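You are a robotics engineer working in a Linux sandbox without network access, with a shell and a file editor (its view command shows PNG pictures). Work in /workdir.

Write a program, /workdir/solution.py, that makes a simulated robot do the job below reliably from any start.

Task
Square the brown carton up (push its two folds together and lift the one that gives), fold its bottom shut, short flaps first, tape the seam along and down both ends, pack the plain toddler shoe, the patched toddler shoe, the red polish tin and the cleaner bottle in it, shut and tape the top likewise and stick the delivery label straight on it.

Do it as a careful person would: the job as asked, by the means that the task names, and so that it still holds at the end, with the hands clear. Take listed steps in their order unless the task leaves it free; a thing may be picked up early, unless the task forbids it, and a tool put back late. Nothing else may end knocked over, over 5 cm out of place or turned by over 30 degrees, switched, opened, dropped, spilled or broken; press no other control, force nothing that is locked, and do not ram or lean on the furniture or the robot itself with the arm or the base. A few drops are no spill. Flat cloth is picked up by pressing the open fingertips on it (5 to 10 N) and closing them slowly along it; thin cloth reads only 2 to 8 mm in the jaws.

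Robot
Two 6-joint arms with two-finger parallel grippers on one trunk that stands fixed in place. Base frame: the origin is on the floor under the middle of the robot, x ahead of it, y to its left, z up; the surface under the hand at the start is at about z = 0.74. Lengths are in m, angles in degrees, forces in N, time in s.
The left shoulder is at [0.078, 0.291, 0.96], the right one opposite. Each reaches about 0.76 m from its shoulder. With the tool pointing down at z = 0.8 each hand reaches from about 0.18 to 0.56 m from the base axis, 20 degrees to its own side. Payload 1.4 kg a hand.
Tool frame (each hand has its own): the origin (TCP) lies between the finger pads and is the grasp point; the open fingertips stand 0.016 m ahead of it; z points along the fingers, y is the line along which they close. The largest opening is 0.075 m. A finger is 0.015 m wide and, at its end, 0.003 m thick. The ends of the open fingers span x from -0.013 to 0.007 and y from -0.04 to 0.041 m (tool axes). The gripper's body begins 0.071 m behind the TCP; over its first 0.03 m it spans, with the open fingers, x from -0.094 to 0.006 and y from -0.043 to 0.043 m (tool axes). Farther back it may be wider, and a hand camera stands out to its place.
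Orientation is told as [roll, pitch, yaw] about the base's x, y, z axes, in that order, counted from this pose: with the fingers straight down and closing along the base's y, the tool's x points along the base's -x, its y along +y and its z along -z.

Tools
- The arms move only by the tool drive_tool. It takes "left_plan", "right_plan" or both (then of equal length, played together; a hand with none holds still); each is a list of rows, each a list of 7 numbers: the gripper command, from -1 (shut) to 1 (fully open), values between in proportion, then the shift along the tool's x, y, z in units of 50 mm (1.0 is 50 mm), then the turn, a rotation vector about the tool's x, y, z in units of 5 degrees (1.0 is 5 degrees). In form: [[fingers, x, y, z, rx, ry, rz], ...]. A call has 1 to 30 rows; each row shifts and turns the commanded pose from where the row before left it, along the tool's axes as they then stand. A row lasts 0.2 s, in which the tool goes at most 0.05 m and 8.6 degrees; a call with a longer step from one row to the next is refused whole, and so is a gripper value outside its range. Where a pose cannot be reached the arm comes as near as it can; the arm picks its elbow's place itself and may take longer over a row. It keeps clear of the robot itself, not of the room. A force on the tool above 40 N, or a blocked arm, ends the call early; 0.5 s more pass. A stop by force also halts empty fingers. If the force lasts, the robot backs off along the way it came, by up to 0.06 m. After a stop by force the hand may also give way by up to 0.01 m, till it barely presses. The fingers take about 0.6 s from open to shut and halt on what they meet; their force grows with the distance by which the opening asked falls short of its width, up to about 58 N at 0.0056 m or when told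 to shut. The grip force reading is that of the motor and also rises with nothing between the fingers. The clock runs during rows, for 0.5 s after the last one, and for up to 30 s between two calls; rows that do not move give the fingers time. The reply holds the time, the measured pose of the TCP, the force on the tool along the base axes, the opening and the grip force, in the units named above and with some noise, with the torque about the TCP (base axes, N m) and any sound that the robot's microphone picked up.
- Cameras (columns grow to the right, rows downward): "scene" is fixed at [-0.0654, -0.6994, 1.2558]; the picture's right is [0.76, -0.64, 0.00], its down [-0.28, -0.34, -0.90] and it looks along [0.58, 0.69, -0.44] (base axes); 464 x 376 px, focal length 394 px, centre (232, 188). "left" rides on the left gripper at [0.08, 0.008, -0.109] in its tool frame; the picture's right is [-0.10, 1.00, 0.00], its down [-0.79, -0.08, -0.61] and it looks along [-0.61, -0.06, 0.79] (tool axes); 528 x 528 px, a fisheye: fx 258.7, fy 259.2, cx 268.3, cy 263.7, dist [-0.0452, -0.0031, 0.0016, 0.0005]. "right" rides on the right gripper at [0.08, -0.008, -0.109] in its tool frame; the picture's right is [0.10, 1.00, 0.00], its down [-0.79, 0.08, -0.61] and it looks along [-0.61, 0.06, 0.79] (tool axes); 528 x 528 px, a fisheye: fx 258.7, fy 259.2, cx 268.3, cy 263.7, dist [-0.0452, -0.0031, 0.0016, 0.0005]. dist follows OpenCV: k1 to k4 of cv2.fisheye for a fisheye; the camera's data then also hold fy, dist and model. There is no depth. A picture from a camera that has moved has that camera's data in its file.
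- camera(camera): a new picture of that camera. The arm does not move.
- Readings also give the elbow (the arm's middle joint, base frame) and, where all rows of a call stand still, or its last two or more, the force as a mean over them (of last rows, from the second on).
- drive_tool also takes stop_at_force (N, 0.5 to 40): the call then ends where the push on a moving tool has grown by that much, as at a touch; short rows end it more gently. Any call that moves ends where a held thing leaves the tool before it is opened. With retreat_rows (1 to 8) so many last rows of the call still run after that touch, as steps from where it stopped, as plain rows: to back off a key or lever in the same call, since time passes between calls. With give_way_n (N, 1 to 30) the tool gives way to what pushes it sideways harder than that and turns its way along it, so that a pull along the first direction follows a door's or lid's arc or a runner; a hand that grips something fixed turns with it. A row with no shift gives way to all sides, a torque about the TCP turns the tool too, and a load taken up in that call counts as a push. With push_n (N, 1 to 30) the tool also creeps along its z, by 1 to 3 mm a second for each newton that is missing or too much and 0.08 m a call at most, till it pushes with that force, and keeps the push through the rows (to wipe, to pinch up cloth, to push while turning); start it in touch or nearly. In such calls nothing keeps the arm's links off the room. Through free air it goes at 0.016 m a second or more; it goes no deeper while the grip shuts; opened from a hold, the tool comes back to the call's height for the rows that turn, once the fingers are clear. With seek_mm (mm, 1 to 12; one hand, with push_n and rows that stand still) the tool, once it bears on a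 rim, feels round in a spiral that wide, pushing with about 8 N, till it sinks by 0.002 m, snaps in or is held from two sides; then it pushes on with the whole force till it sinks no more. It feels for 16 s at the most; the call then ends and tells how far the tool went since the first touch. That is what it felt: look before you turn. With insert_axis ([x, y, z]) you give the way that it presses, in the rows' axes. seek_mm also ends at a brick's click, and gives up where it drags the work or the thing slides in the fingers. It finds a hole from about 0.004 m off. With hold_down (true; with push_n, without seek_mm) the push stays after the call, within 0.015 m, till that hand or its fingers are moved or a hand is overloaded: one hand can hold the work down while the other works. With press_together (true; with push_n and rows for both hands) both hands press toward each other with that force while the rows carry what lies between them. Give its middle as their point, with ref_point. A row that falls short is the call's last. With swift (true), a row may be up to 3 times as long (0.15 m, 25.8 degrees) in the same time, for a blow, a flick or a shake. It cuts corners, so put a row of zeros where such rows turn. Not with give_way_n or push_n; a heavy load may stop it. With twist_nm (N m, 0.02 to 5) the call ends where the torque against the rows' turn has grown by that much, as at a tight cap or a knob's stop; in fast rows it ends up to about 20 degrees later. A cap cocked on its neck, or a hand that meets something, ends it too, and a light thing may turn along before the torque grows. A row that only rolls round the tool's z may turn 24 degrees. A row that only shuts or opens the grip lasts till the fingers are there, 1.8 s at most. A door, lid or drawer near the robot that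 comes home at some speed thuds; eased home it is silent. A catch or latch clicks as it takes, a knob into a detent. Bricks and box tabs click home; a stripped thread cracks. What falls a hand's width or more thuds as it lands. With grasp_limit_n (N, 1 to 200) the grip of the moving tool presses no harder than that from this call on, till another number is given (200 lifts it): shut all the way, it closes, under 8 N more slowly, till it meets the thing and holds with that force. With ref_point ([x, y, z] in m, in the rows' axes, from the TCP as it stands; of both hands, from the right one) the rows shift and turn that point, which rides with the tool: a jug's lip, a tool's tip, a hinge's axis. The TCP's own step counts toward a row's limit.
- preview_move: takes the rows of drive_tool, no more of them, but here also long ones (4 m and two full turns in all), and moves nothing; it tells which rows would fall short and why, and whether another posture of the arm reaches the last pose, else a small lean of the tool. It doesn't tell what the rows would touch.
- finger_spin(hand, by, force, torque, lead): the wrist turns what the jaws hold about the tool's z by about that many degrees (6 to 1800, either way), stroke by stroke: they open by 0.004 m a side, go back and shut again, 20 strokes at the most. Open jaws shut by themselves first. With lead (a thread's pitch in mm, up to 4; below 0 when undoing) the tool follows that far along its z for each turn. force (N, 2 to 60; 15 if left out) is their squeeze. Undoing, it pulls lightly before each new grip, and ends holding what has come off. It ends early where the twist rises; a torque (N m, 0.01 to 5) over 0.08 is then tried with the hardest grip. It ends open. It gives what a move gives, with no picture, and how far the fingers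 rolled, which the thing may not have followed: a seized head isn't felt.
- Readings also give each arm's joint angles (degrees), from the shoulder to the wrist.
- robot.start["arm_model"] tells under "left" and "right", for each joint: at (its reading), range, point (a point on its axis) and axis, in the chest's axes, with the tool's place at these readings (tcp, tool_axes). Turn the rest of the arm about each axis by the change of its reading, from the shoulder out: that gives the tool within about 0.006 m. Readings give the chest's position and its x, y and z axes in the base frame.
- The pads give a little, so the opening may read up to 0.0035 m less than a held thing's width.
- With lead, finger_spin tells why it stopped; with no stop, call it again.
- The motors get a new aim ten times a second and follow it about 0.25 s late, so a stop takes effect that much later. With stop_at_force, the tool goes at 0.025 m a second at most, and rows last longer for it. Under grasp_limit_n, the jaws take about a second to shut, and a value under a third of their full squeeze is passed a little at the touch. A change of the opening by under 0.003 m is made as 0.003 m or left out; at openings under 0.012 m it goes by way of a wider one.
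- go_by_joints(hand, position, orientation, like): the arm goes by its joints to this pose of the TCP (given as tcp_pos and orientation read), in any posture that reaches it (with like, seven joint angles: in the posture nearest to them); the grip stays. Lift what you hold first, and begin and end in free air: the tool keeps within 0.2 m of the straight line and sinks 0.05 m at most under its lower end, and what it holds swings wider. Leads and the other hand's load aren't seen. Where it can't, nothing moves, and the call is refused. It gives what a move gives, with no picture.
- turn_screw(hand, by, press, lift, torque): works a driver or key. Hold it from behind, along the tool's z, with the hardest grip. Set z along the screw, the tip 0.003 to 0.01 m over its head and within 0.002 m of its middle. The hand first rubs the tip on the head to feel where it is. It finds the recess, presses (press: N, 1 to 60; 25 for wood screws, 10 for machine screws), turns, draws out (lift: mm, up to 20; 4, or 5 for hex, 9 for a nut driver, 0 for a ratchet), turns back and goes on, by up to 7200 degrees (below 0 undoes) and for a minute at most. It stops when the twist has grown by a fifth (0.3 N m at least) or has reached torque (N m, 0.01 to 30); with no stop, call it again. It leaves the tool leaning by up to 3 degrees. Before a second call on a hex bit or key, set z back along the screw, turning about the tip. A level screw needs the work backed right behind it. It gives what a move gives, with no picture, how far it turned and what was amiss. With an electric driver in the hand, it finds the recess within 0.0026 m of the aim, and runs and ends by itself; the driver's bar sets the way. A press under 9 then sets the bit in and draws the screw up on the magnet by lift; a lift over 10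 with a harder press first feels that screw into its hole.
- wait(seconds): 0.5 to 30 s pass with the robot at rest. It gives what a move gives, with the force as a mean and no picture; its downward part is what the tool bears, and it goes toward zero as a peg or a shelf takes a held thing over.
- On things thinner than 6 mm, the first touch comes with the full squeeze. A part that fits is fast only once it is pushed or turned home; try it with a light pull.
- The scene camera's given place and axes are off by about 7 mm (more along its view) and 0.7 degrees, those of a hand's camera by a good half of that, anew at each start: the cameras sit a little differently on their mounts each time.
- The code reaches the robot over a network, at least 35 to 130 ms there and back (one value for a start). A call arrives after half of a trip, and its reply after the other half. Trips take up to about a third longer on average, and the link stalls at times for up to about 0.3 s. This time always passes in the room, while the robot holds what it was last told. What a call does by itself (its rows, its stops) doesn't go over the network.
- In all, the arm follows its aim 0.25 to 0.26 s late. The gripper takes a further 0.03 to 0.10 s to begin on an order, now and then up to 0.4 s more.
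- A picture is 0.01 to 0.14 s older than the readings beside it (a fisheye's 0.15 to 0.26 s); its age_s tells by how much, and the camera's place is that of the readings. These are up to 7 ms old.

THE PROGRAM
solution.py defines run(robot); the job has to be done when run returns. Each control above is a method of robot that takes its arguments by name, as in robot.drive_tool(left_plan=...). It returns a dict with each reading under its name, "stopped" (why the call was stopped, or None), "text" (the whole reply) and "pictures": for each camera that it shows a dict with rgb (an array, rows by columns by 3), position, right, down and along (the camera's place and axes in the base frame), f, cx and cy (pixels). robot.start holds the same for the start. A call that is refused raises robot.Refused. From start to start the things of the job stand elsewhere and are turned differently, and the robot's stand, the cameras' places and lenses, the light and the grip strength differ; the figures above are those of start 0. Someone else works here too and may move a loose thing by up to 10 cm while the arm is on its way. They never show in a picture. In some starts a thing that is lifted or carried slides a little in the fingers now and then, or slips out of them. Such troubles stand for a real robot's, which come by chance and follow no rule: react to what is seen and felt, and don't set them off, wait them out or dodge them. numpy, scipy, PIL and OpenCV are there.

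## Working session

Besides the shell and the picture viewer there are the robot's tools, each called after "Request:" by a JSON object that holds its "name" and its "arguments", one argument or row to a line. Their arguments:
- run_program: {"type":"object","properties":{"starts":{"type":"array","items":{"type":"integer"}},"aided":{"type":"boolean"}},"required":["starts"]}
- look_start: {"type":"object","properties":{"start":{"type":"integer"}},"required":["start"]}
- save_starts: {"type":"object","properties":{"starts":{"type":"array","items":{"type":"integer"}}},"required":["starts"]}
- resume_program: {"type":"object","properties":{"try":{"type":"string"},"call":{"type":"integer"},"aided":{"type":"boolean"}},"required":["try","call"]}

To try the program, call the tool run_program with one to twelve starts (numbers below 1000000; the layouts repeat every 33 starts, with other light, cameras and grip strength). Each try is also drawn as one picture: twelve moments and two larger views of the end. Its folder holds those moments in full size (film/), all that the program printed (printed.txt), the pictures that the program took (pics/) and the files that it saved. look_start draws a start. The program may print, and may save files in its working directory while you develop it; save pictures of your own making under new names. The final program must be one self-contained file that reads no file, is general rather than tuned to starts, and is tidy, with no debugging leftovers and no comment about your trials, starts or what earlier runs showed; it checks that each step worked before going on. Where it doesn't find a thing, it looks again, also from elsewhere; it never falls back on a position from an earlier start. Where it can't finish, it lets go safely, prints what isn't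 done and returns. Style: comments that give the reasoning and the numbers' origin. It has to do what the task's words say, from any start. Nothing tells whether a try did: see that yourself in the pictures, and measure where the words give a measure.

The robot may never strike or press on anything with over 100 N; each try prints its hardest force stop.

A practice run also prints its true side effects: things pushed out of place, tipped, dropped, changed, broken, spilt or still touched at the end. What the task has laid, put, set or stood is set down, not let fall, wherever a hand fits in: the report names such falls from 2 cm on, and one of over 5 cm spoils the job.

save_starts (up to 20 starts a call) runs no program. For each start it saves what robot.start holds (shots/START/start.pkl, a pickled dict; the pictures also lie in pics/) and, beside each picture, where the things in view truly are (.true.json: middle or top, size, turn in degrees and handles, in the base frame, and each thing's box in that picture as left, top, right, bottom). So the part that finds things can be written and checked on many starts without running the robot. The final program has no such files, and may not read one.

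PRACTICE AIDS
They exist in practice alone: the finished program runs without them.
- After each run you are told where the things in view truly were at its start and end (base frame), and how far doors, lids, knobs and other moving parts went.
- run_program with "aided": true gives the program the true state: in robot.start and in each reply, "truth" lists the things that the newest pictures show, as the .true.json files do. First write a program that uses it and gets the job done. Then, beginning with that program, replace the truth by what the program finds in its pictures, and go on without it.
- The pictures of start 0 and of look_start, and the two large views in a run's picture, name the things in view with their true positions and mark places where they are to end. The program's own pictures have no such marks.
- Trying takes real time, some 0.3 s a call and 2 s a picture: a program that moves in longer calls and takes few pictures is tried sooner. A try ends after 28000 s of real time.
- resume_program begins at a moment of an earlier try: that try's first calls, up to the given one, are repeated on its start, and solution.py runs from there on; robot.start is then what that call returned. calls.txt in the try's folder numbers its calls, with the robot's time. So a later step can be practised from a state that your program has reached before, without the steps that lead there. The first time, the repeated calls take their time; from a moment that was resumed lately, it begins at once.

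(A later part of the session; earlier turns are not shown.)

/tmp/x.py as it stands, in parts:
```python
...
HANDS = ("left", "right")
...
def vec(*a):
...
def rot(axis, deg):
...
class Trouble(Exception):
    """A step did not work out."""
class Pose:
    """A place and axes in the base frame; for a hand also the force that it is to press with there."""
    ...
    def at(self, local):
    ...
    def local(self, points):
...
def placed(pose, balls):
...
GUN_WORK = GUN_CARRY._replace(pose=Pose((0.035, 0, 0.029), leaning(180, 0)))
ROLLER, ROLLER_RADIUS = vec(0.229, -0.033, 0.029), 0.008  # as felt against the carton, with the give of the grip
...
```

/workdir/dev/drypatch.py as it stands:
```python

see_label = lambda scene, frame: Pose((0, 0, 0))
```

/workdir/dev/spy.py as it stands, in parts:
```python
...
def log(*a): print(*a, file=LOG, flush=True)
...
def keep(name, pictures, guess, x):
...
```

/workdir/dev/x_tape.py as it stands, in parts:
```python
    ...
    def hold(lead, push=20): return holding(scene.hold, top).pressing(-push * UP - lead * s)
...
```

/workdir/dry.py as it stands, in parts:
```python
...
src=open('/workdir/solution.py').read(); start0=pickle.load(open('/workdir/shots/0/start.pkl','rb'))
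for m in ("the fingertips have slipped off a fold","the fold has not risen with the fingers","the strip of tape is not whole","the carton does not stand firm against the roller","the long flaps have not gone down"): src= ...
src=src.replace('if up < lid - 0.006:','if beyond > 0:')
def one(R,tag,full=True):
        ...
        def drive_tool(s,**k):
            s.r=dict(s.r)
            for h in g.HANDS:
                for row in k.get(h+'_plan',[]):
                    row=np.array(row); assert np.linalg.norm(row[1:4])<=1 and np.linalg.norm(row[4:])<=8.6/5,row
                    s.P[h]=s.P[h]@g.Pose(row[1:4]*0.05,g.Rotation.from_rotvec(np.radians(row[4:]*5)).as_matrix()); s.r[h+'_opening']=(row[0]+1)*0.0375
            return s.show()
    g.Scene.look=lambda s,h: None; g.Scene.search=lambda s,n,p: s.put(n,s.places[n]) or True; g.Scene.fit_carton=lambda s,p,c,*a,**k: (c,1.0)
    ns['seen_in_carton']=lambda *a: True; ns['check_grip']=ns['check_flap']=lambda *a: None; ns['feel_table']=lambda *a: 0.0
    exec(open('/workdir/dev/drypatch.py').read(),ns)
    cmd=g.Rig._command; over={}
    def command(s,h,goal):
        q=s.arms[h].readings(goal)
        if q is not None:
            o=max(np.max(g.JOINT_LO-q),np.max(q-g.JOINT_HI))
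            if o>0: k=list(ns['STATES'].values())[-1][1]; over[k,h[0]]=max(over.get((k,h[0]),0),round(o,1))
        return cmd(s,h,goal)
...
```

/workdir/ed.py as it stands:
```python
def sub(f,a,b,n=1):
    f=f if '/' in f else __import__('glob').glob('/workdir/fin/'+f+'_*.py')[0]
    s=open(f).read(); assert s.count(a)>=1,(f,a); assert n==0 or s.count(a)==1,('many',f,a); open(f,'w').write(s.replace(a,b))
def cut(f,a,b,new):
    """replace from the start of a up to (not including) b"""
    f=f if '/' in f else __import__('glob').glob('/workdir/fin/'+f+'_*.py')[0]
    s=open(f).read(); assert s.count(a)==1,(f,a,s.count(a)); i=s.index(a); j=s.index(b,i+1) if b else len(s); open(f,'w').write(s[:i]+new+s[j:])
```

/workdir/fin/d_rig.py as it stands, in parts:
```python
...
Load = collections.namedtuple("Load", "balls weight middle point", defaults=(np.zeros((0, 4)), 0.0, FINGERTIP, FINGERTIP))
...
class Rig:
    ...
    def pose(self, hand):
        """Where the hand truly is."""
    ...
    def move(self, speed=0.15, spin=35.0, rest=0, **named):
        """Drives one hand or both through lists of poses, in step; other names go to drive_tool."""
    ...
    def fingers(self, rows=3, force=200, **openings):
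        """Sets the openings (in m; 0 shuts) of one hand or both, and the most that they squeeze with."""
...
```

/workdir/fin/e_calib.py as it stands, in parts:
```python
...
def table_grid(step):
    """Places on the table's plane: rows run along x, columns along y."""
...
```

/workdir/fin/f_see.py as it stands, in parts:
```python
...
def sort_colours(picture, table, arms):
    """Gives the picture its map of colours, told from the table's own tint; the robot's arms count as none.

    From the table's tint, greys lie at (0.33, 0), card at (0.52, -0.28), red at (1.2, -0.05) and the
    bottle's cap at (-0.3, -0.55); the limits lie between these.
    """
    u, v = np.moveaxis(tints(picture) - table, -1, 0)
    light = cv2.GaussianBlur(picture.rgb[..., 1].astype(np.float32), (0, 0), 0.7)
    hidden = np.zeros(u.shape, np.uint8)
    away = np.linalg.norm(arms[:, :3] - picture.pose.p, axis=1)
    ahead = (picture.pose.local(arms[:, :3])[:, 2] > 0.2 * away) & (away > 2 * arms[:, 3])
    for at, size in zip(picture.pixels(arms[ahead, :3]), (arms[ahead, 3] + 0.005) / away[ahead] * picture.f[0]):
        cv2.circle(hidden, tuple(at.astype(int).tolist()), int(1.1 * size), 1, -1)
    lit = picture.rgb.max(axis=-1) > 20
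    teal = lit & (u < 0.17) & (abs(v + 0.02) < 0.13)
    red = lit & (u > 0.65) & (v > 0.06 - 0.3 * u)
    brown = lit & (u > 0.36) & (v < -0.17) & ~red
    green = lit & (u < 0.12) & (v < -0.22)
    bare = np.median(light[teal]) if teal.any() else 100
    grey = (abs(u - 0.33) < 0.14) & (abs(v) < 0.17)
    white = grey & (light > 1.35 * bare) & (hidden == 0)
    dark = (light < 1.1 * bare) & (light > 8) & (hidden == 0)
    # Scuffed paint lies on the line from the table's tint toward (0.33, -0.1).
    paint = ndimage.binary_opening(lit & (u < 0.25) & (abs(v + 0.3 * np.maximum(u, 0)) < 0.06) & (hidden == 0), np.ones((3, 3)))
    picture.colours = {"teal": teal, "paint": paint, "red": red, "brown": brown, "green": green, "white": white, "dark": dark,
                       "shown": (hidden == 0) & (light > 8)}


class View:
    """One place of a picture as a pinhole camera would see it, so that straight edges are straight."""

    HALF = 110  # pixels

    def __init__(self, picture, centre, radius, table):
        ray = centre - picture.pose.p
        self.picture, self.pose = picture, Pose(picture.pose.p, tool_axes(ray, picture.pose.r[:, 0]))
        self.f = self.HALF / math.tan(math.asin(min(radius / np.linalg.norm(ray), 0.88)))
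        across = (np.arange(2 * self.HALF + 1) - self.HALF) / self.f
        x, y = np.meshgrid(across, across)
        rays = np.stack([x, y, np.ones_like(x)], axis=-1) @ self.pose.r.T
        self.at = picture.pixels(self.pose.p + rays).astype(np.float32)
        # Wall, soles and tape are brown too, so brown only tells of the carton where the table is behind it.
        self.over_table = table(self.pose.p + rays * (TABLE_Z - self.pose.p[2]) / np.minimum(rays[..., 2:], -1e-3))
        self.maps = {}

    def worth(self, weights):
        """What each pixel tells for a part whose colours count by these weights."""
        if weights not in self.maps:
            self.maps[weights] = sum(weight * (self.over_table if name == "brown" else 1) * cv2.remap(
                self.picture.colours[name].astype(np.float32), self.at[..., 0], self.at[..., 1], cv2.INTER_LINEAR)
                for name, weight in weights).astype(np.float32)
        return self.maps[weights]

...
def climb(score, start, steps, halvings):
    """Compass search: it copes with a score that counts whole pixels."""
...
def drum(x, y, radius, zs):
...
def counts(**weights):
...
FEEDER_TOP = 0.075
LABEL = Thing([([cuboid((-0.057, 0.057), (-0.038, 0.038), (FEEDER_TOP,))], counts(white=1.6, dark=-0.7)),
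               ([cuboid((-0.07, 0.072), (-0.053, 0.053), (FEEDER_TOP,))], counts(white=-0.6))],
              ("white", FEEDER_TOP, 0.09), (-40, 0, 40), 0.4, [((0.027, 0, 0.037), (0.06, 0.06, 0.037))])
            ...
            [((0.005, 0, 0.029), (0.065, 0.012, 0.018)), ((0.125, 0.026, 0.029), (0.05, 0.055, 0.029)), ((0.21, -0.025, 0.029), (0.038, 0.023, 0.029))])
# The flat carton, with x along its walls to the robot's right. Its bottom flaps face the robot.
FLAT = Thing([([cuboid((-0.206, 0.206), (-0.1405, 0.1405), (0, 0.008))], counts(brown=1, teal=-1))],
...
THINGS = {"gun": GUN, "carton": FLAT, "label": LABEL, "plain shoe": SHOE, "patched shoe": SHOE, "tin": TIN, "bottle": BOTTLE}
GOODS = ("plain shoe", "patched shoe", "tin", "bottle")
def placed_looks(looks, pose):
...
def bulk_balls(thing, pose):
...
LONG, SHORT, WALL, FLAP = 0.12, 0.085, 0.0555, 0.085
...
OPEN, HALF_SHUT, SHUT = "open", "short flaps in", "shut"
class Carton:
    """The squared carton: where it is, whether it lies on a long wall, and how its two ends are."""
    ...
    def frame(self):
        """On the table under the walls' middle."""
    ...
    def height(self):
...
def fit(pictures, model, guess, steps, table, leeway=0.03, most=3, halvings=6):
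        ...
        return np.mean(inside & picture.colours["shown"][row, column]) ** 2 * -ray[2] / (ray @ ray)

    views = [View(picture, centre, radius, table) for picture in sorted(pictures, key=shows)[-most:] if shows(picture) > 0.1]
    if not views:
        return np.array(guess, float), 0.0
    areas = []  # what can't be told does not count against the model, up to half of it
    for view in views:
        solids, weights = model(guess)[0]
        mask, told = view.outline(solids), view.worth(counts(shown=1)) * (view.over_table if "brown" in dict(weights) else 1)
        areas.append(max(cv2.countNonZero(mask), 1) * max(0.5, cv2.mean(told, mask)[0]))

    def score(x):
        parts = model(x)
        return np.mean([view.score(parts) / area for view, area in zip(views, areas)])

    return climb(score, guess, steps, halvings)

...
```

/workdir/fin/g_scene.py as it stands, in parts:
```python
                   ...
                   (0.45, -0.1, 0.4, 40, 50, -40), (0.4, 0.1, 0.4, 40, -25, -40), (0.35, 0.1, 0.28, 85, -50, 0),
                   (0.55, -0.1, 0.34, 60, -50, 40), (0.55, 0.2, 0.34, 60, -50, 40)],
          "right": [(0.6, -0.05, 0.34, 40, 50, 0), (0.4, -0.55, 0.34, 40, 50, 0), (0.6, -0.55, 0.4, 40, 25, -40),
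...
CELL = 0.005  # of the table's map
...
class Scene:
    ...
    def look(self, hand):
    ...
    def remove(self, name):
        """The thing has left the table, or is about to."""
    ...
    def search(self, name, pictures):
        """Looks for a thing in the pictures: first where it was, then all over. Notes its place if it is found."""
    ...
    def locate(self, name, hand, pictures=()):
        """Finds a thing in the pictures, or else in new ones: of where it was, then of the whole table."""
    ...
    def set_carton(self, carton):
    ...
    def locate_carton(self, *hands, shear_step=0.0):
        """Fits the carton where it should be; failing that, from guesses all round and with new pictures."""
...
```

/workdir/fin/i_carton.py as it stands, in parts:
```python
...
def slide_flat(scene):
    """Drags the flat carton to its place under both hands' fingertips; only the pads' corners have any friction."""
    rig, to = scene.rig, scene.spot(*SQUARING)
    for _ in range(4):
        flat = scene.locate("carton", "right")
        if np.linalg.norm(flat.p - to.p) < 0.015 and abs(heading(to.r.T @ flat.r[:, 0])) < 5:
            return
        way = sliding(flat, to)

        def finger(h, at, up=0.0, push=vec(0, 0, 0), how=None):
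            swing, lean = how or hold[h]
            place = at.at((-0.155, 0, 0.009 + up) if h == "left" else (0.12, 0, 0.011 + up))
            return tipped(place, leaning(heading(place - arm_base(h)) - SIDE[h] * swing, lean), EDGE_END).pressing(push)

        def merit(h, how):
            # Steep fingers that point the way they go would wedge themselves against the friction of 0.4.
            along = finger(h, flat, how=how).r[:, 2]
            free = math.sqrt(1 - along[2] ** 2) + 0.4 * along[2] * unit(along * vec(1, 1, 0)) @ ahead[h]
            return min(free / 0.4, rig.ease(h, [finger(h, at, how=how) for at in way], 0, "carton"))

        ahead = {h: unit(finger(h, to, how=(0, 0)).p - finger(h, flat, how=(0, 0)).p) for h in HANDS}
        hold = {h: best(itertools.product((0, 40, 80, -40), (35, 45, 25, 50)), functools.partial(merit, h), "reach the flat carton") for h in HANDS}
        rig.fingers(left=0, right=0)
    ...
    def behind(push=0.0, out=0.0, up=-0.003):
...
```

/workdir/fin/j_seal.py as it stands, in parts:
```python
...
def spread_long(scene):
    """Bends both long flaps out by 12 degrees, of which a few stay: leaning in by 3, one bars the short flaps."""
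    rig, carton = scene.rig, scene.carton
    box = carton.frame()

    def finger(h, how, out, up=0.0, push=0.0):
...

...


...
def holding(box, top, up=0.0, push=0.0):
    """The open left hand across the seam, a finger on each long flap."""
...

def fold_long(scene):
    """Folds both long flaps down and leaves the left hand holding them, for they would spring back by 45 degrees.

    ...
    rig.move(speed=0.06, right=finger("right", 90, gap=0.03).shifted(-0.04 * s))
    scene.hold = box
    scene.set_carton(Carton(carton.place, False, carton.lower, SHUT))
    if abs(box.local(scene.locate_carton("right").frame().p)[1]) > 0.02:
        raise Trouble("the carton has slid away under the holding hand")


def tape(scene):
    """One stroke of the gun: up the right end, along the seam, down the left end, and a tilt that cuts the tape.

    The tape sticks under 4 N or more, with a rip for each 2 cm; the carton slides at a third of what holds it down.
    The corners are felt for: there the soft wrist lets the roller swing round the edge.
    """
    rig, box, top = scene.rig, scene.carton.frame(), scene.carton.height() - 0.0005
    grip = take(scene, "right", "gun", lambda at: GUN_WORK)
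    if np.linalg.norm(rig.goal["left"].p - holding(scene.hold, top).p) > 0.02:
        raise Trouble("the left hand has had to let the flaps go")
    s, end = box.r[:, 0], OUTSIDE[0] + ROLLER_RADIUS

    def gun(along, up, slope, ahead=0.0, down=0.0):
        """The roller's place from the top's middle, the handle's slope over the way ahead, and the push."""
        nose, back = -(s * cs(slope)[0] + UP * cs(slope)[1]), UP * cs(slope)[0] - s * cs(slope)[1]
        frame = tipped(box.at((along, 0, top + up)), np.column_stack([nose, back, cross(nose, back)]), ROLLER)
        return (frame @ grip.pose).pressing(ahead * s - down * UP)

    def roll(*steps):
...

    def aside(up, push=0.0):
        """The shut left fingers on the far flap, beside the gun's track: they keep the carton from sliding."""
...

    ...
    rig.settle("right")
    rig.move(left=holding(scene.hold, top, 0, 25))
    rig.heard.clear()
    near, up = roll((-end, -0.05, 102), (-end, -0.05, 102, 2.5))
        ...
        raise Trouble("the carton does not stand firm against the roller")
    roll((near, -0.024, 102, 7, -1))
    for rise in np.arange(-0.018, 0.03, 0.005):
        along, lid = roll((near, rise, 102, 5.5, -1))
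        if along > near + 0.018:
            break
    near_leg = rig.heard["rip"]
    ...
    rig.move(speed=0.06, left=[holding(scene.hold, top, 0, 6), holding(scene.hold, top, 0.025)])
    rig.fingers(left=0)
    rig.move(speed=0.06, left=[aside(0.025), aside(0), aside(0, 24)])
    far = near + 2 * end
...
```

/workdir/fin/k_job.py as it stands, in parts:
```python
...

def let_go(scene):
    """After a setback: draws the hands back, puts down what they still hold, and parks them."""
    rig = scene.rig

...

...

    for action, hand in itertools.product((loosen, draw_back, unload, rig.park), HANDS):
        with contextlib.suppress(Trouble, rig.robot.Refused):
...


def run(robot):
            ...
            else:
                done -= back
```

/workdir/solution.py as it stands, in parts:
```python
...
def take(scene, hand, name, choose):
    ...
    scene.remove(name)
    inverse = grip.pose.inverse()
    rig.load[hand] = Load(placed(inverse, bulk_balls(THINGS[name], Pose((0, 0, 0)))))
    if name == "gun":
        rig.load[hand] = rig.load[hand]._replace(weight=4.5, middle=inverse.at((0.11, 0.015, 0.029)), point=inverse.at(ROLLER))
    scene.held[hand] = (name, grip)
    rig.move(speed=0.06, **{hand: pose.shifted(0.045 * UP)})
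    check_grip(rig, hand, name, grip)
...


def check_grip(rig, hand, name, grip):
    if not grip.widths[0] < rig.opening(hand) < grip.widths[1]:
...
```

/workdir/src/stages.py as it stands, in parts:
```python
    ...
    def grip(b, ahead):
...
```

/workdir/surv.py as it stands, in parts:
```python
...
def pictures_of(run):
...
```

View /workdir/v/m1.png

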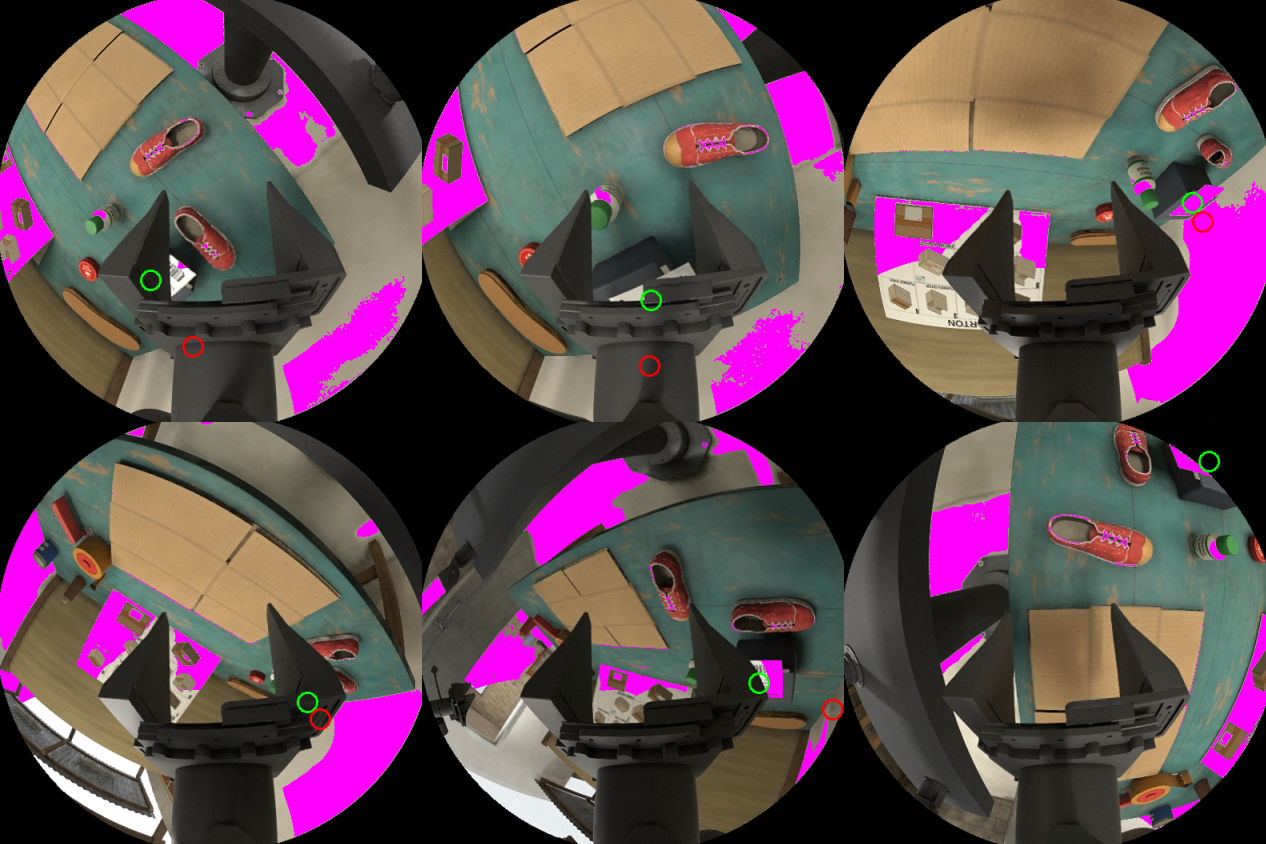

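```bash
cd /workdir; cat > /tmp/e.py <<'E'
import sys; sys.path.insert(0,'/workdir')
from ed import *
sub('f','''"red": red, "brown": brown, "green": green, "white": white, "dark": dark,
                       "shown"''','''"red": red, "brown": brown, "green": green, "white": white, "paper": white,
                       "dark": dark, "shown"''')
sub('f','''        # Wall, soles and tape are brown too, so brown only tells of the carton where the table is behind it.
''','')
sub('f','''class View:''','''# The room's walls are brown and white, too: these colours tell of the carton and the label only where the table is behind.
ONLY_OVER_TABLE = {"brown", "paper"}


class View:''')
sub('f','''if name == "brown" else 1''','''if name in ONLY_OVER_TABLE else 1''')
sub('f','''if "brown" in dict(weights) else 1''','''if ONLY_OVER_TABLE & dict(weights).keys() else 1''')
sub('f','counts(white=1.6, dark=-0.7)','counts(paper=1.6, dark=-0.7)')
sub('f','counts(white=-0.6))]','counts(paper=-0.6))]')
sub('g','''(0.55, 0.2, 0.34, 60, -50, 40)],''','''(0.55, 0.2, 0.34, 60, -50, 40), (0.56, 0.33, 0.34, 65, 25, 0)],''')
# sliding
sub('i','''    for _ in range(4):
        flat = scene.locate("carton", "right")''','''    for leans in ((33, 25, 40, 48), (33, 25, 40, 48), (25, 33, 40, 48), (20, 28, 40, 48)):  # from about 45 on, the pads lift off
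        flat = scene.locate("carton", "right")''')
sub('i','swing, lean = how or hold[h]','lean, swing = how or hold[h]')
sub('i','itertools.product((0, 40, 80, -40), (35, 45, 25, 50))','itertools.product(leans, (0, 40, -40, 80))')
# holding on
sub('h','''    inverse = grip.pose.inverse()
    rig.load[hand] = Load(placed(inverse, bulk_balls(THINGS[name], Pose((0, 0, 0)))))
    if name == "gun":
        rig.load[hand] = rig.load[hand]._replace(weight=4.5, middle=inverse.at((0.11, 0.015, 0.029)), point=inverse.at(ROLLER))
    scene.held[hand] = (name, grip)
''','''    note_held(scene, hand, name, grip)
''')
sub('h','''def check_grip(''','''def note_held(scene, hand, name, grip):
    inverse = grip.pose.inverse()
    load = Load(placed(inverse, bulk_balls(THINGS[name], Pose((0, 0, 0)))))
    if name == "gun":
        load = load._replace(weight=4.5, middle=inverse.at((0.11, 0.015, 0.029)), point=inverse.at(ROLLER))
    scene.rig.load[hand], scene.held[hand] = load, (name, grip)


def check_grip(''')
sub('j','''def fold_long(scene):''','''def holds_flaps(scene):
    return scene.hold is not None and np.linalg.norm(scene.rig.goal["left"].p - holding(scene.hold, scene.carton.height()).p) < 0.025


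def fold_long(scene):''')
sub('j','''    rig, carton = scene.rig, scene.carton
    box, top = carton.frame(), carton.below + WALL + 0.002
''','''    if holds_flaps(scene):
        return
    rig, carton, scene.hold = scene.rig, scene.carton, None
    box, top = carton.frame(), carton.below + WALL + 0.002
''')
sub('j','''    scene.hold = box
    scene.set_carton(Carton(carton.place, False, carton.lower, SHUT))
    if abs(box.local(scene.locate_carton("right").frame().p)[1]) > 0.02:
        raise Trouble("the carton has slid away under the holding hand")
''','''    scene.set_carton(Carton(carton.place, False, carton.lower, SHUT))
    if abs(box.local(scene.locate_carton("right").frame().p)[1]) > 0.02:
        raise Trouble("the carton has slid away under the holding hand")
    scene.hold = box


def check_gun(scene):
    """The gun's weight can pivot it between the pads. The red hub of its roll, right before the camera, tells."""
    picture = scene.look("right")
    picture.pose = GUN_WORK.pose @ scene.rig.arms["right"].mount
    view = View(picture, vec(0.09, 0.01, 0.04), 1, scene.on_table)

    def moved(x):
        return Pose(GUN_WORK.pose.p + (x[0], 0, 0), rot(vec(0, 1, 0), x[1])) @ Pose(-GUN_WORK.pose.p)

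    def score(x):
        return view.score(placed_looks(HUB, moved(x))) / max(view.score(placed_looks([(HUB[0][0], counts(red=1, rest=1))], moved(x))), 1)

    x, agrees = max((climb(score, (0, pivot), (0.004, 4), 4) for pivot in (-15, 0, 15, 30, 45)), key=lambda f: f[1])
    keep("held gun", [picture], None, x)  # dev
    log("   gun in hand", x.round(4), "q%.2f" % agrees)
''')
sub('j','''    if np.linalg.norm(rig.goal["left"].p - holding(scene.hold, top).p) > 0.02:''','''    if not holds_flaps(scene):''')
sub('j','''    rig.move(left=holding(scene.hold, top, 0, 25))
''','''    check_gun(scene)
    rig.move(left=holding(scene.hold, top, 0, 25))
''')
sub('j','''    roll((near, -0.024, 102, 7, -1))
''','''    roll((near, -0.024, 102, 7, -1))
    if not rig.heard["rip"]:
        roll((near - 0.03, -0.024, 102))
        raise Trouble("the tape does not stick")
''')
sub('j','''    rig.fingers(left=0)
    rig.move(speed=0.06, left=[aside(0.025)''','''    scene.hold = None
    rig.fingers(left=0)
    rig.move(speed=0.06, left=[aside(0.025)''')
sub('f','''# The flat carton, with x''','''HUB = [([drum(0.125, 0.026, 0.038, (0.056,))], counts(red=2, rest=-1)), ([drum(0.125, 0.026, 0.052, (0.056,))], counts(red=-1))]
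# The flat carton, with x''')
sub('f','''"dark": dark, "shown"''','''"dark": dark, "rest": lit & ~red, "shown"''')
sub('k','''itertools.product((loosen, draw_back, unload, rig.park), HANDS):''','''itertools.product((loosen, draw_back, unload, rig.park), ("right",) if holds_flaps(scene) else HANDS):''')
sub('k','''puts down what they still hold, and parks them."""''','''puts down what they still hold, and parks them; one that holds flaps down stays."""''')
sub('k','''            let_go(scene)
            if setbacks[done] > 2:
''','''            if setbacks[done] > 3:
                scene.hold = None
''')
sub('k','''                done -= back''','''                done -= back
            let_go(scene)''')
sub('/workdir/dry.py',"ns['check_grip']=","ns['check_gun']=ns['check_grip']=")
sub('/workdir/dry.py',"src=src.replace('if up","src=src.replace('if not rig.heard[\"rip\"]:','if 0:').replace('if up")
E
python3 /tmp/e.py; cat > t_lab.py <<'E'
from surv import *
for run in sys.argv[1:]:
    sc,P=pictures_of(run); was=sc.places.pop('label'); sc.remove('label')
    for n in GOODS: sc.remove(n)
    g=table_grid(CELL)
    for k,(b,h) in sc.rig.blocks.items():
        if k.startswith('clutter'): sc.free|=np.all(abs(b.local(g)[...,:2])<h[:2]+.015,axis=-1)&(g[...,0]<sc.back)
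    L=[]; import kept; kept.log=lambda *a:L.append(a); kept.compare=lambda *a:''
    ok=sc.search('label',P); print(run[5:],ok,np.round((sc.places.get('label',was)-was)*(1000,1000,1)),L[-1][-1],end=' | ',flush=True)
E
ls -d runs/101* runs/099_start1[014567] runs/097* | xargs -P2 -n12 python3 t_lab.py; echo; grep -h "^   R .-1[23][0-9], -24" runs/10[1]*/log.txt runs/099*/log.txt | sed 's/.*{//' | sort | uniq -c
```

```text
097_start1 True [0. 0. 0.] q0.94 | 101_start12 True [ 0. -1.  0.] q0.94 | 101_start13 True [-1.  0. -0.] q0.95 | 097_start4 True [ 0. -1.  0.] q0.83 | 101_start18 True [1. 1. 0.] q0.89 | 097_start6 True [-1. -1.  0.] q0.94 | 097_start7 True [0. 0. 0.] q0.73 | 101_start19 True [-0. -1.  0.] q0.87 | 097_start8 True [0. 1. 1.] q0.93 | 101_start20 True [-1.  1.  1.] q0.90 | 097_start9 True [ 2. -1.  1.] q0.93 | 101_start21 True [-1. -1.  0.] q0.93 | 099_start10 True [-0.  0.  0.] q0.87 | 101_start22 True [-2.  1.  1.] q0.92 | 099_start11 True [-1.  1.  1.] q0.88 | 101_start23 True [-0.  0.  0.] q0.95 | 099_start14 True [0. 2. 1.] q0.86 | 101_start24 True [-1.  0. -1.] q0.89 | 099_start15 True [-2.  0.  1.] q0.94 | 101_start25 True [1. 0. 2.] q0.83 | 099_start16 True [0. 0. 1.] q0.91 | 101_start3 True [0. 0. 1.] q0.87 | 099_start17 True [-3.  1.  2.] q0.92 | 101_start9 True [ -87. -176.  -27.] q0.93 | 
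     31 'rip': 2}
      1 }
```

```bash
cd /workdir && ls && wc -l fin/*.py
```

```text
__pycache__
ba0.py
ba1.py
ba2.py
build.sh
ctx.sh
dev
dry.py
dryall.sh
dumptrue.py
ed.py
exp_pack.py
fin
fitk.py
go.py
kept.py
last.sh
lay.py
lg.sh
mont.py
o1.py
o10.py
o11.py
o12.py
o13.py
o14.py
o15.py
o16.py
o17.py
o18.py
o19.py
o2.py
o20.py
o21.py
o3.py
o4.py
o5.py
o6.py
o7.py
o8.py
o9.py
off.py
pics
probe
reach.py
runs
shape.py
shots
show.py
solution.py
src
st
start0
sum.sh
surv.py
sv.py
t1.py
t2.py
t3.py
t_body.py
t_body2.py
t_body3.py
t_cal.py
t_find.py
t_fit.py
t_gun.py
t_k.py
t_k2.py
t_k3.py
t_lab.py
t_model.py
t_state.py
t_tin.py
t_true.py
t_x.py
v
vlib.py
zoom.py
   206 fin/a_kin.py
    29 fin/b_cam.py
    57 fin/c_shape.py
   241 fin/d_rig.py
    96 fin/e_calib.py
   261 fin/f_see.py
   237 fin/g_scene.py
   252 fin/h_goods.py
   327 fin/i_carton.py
   328 fin/j_seal.py
    90 fin/k_job.py
  2124 total
```

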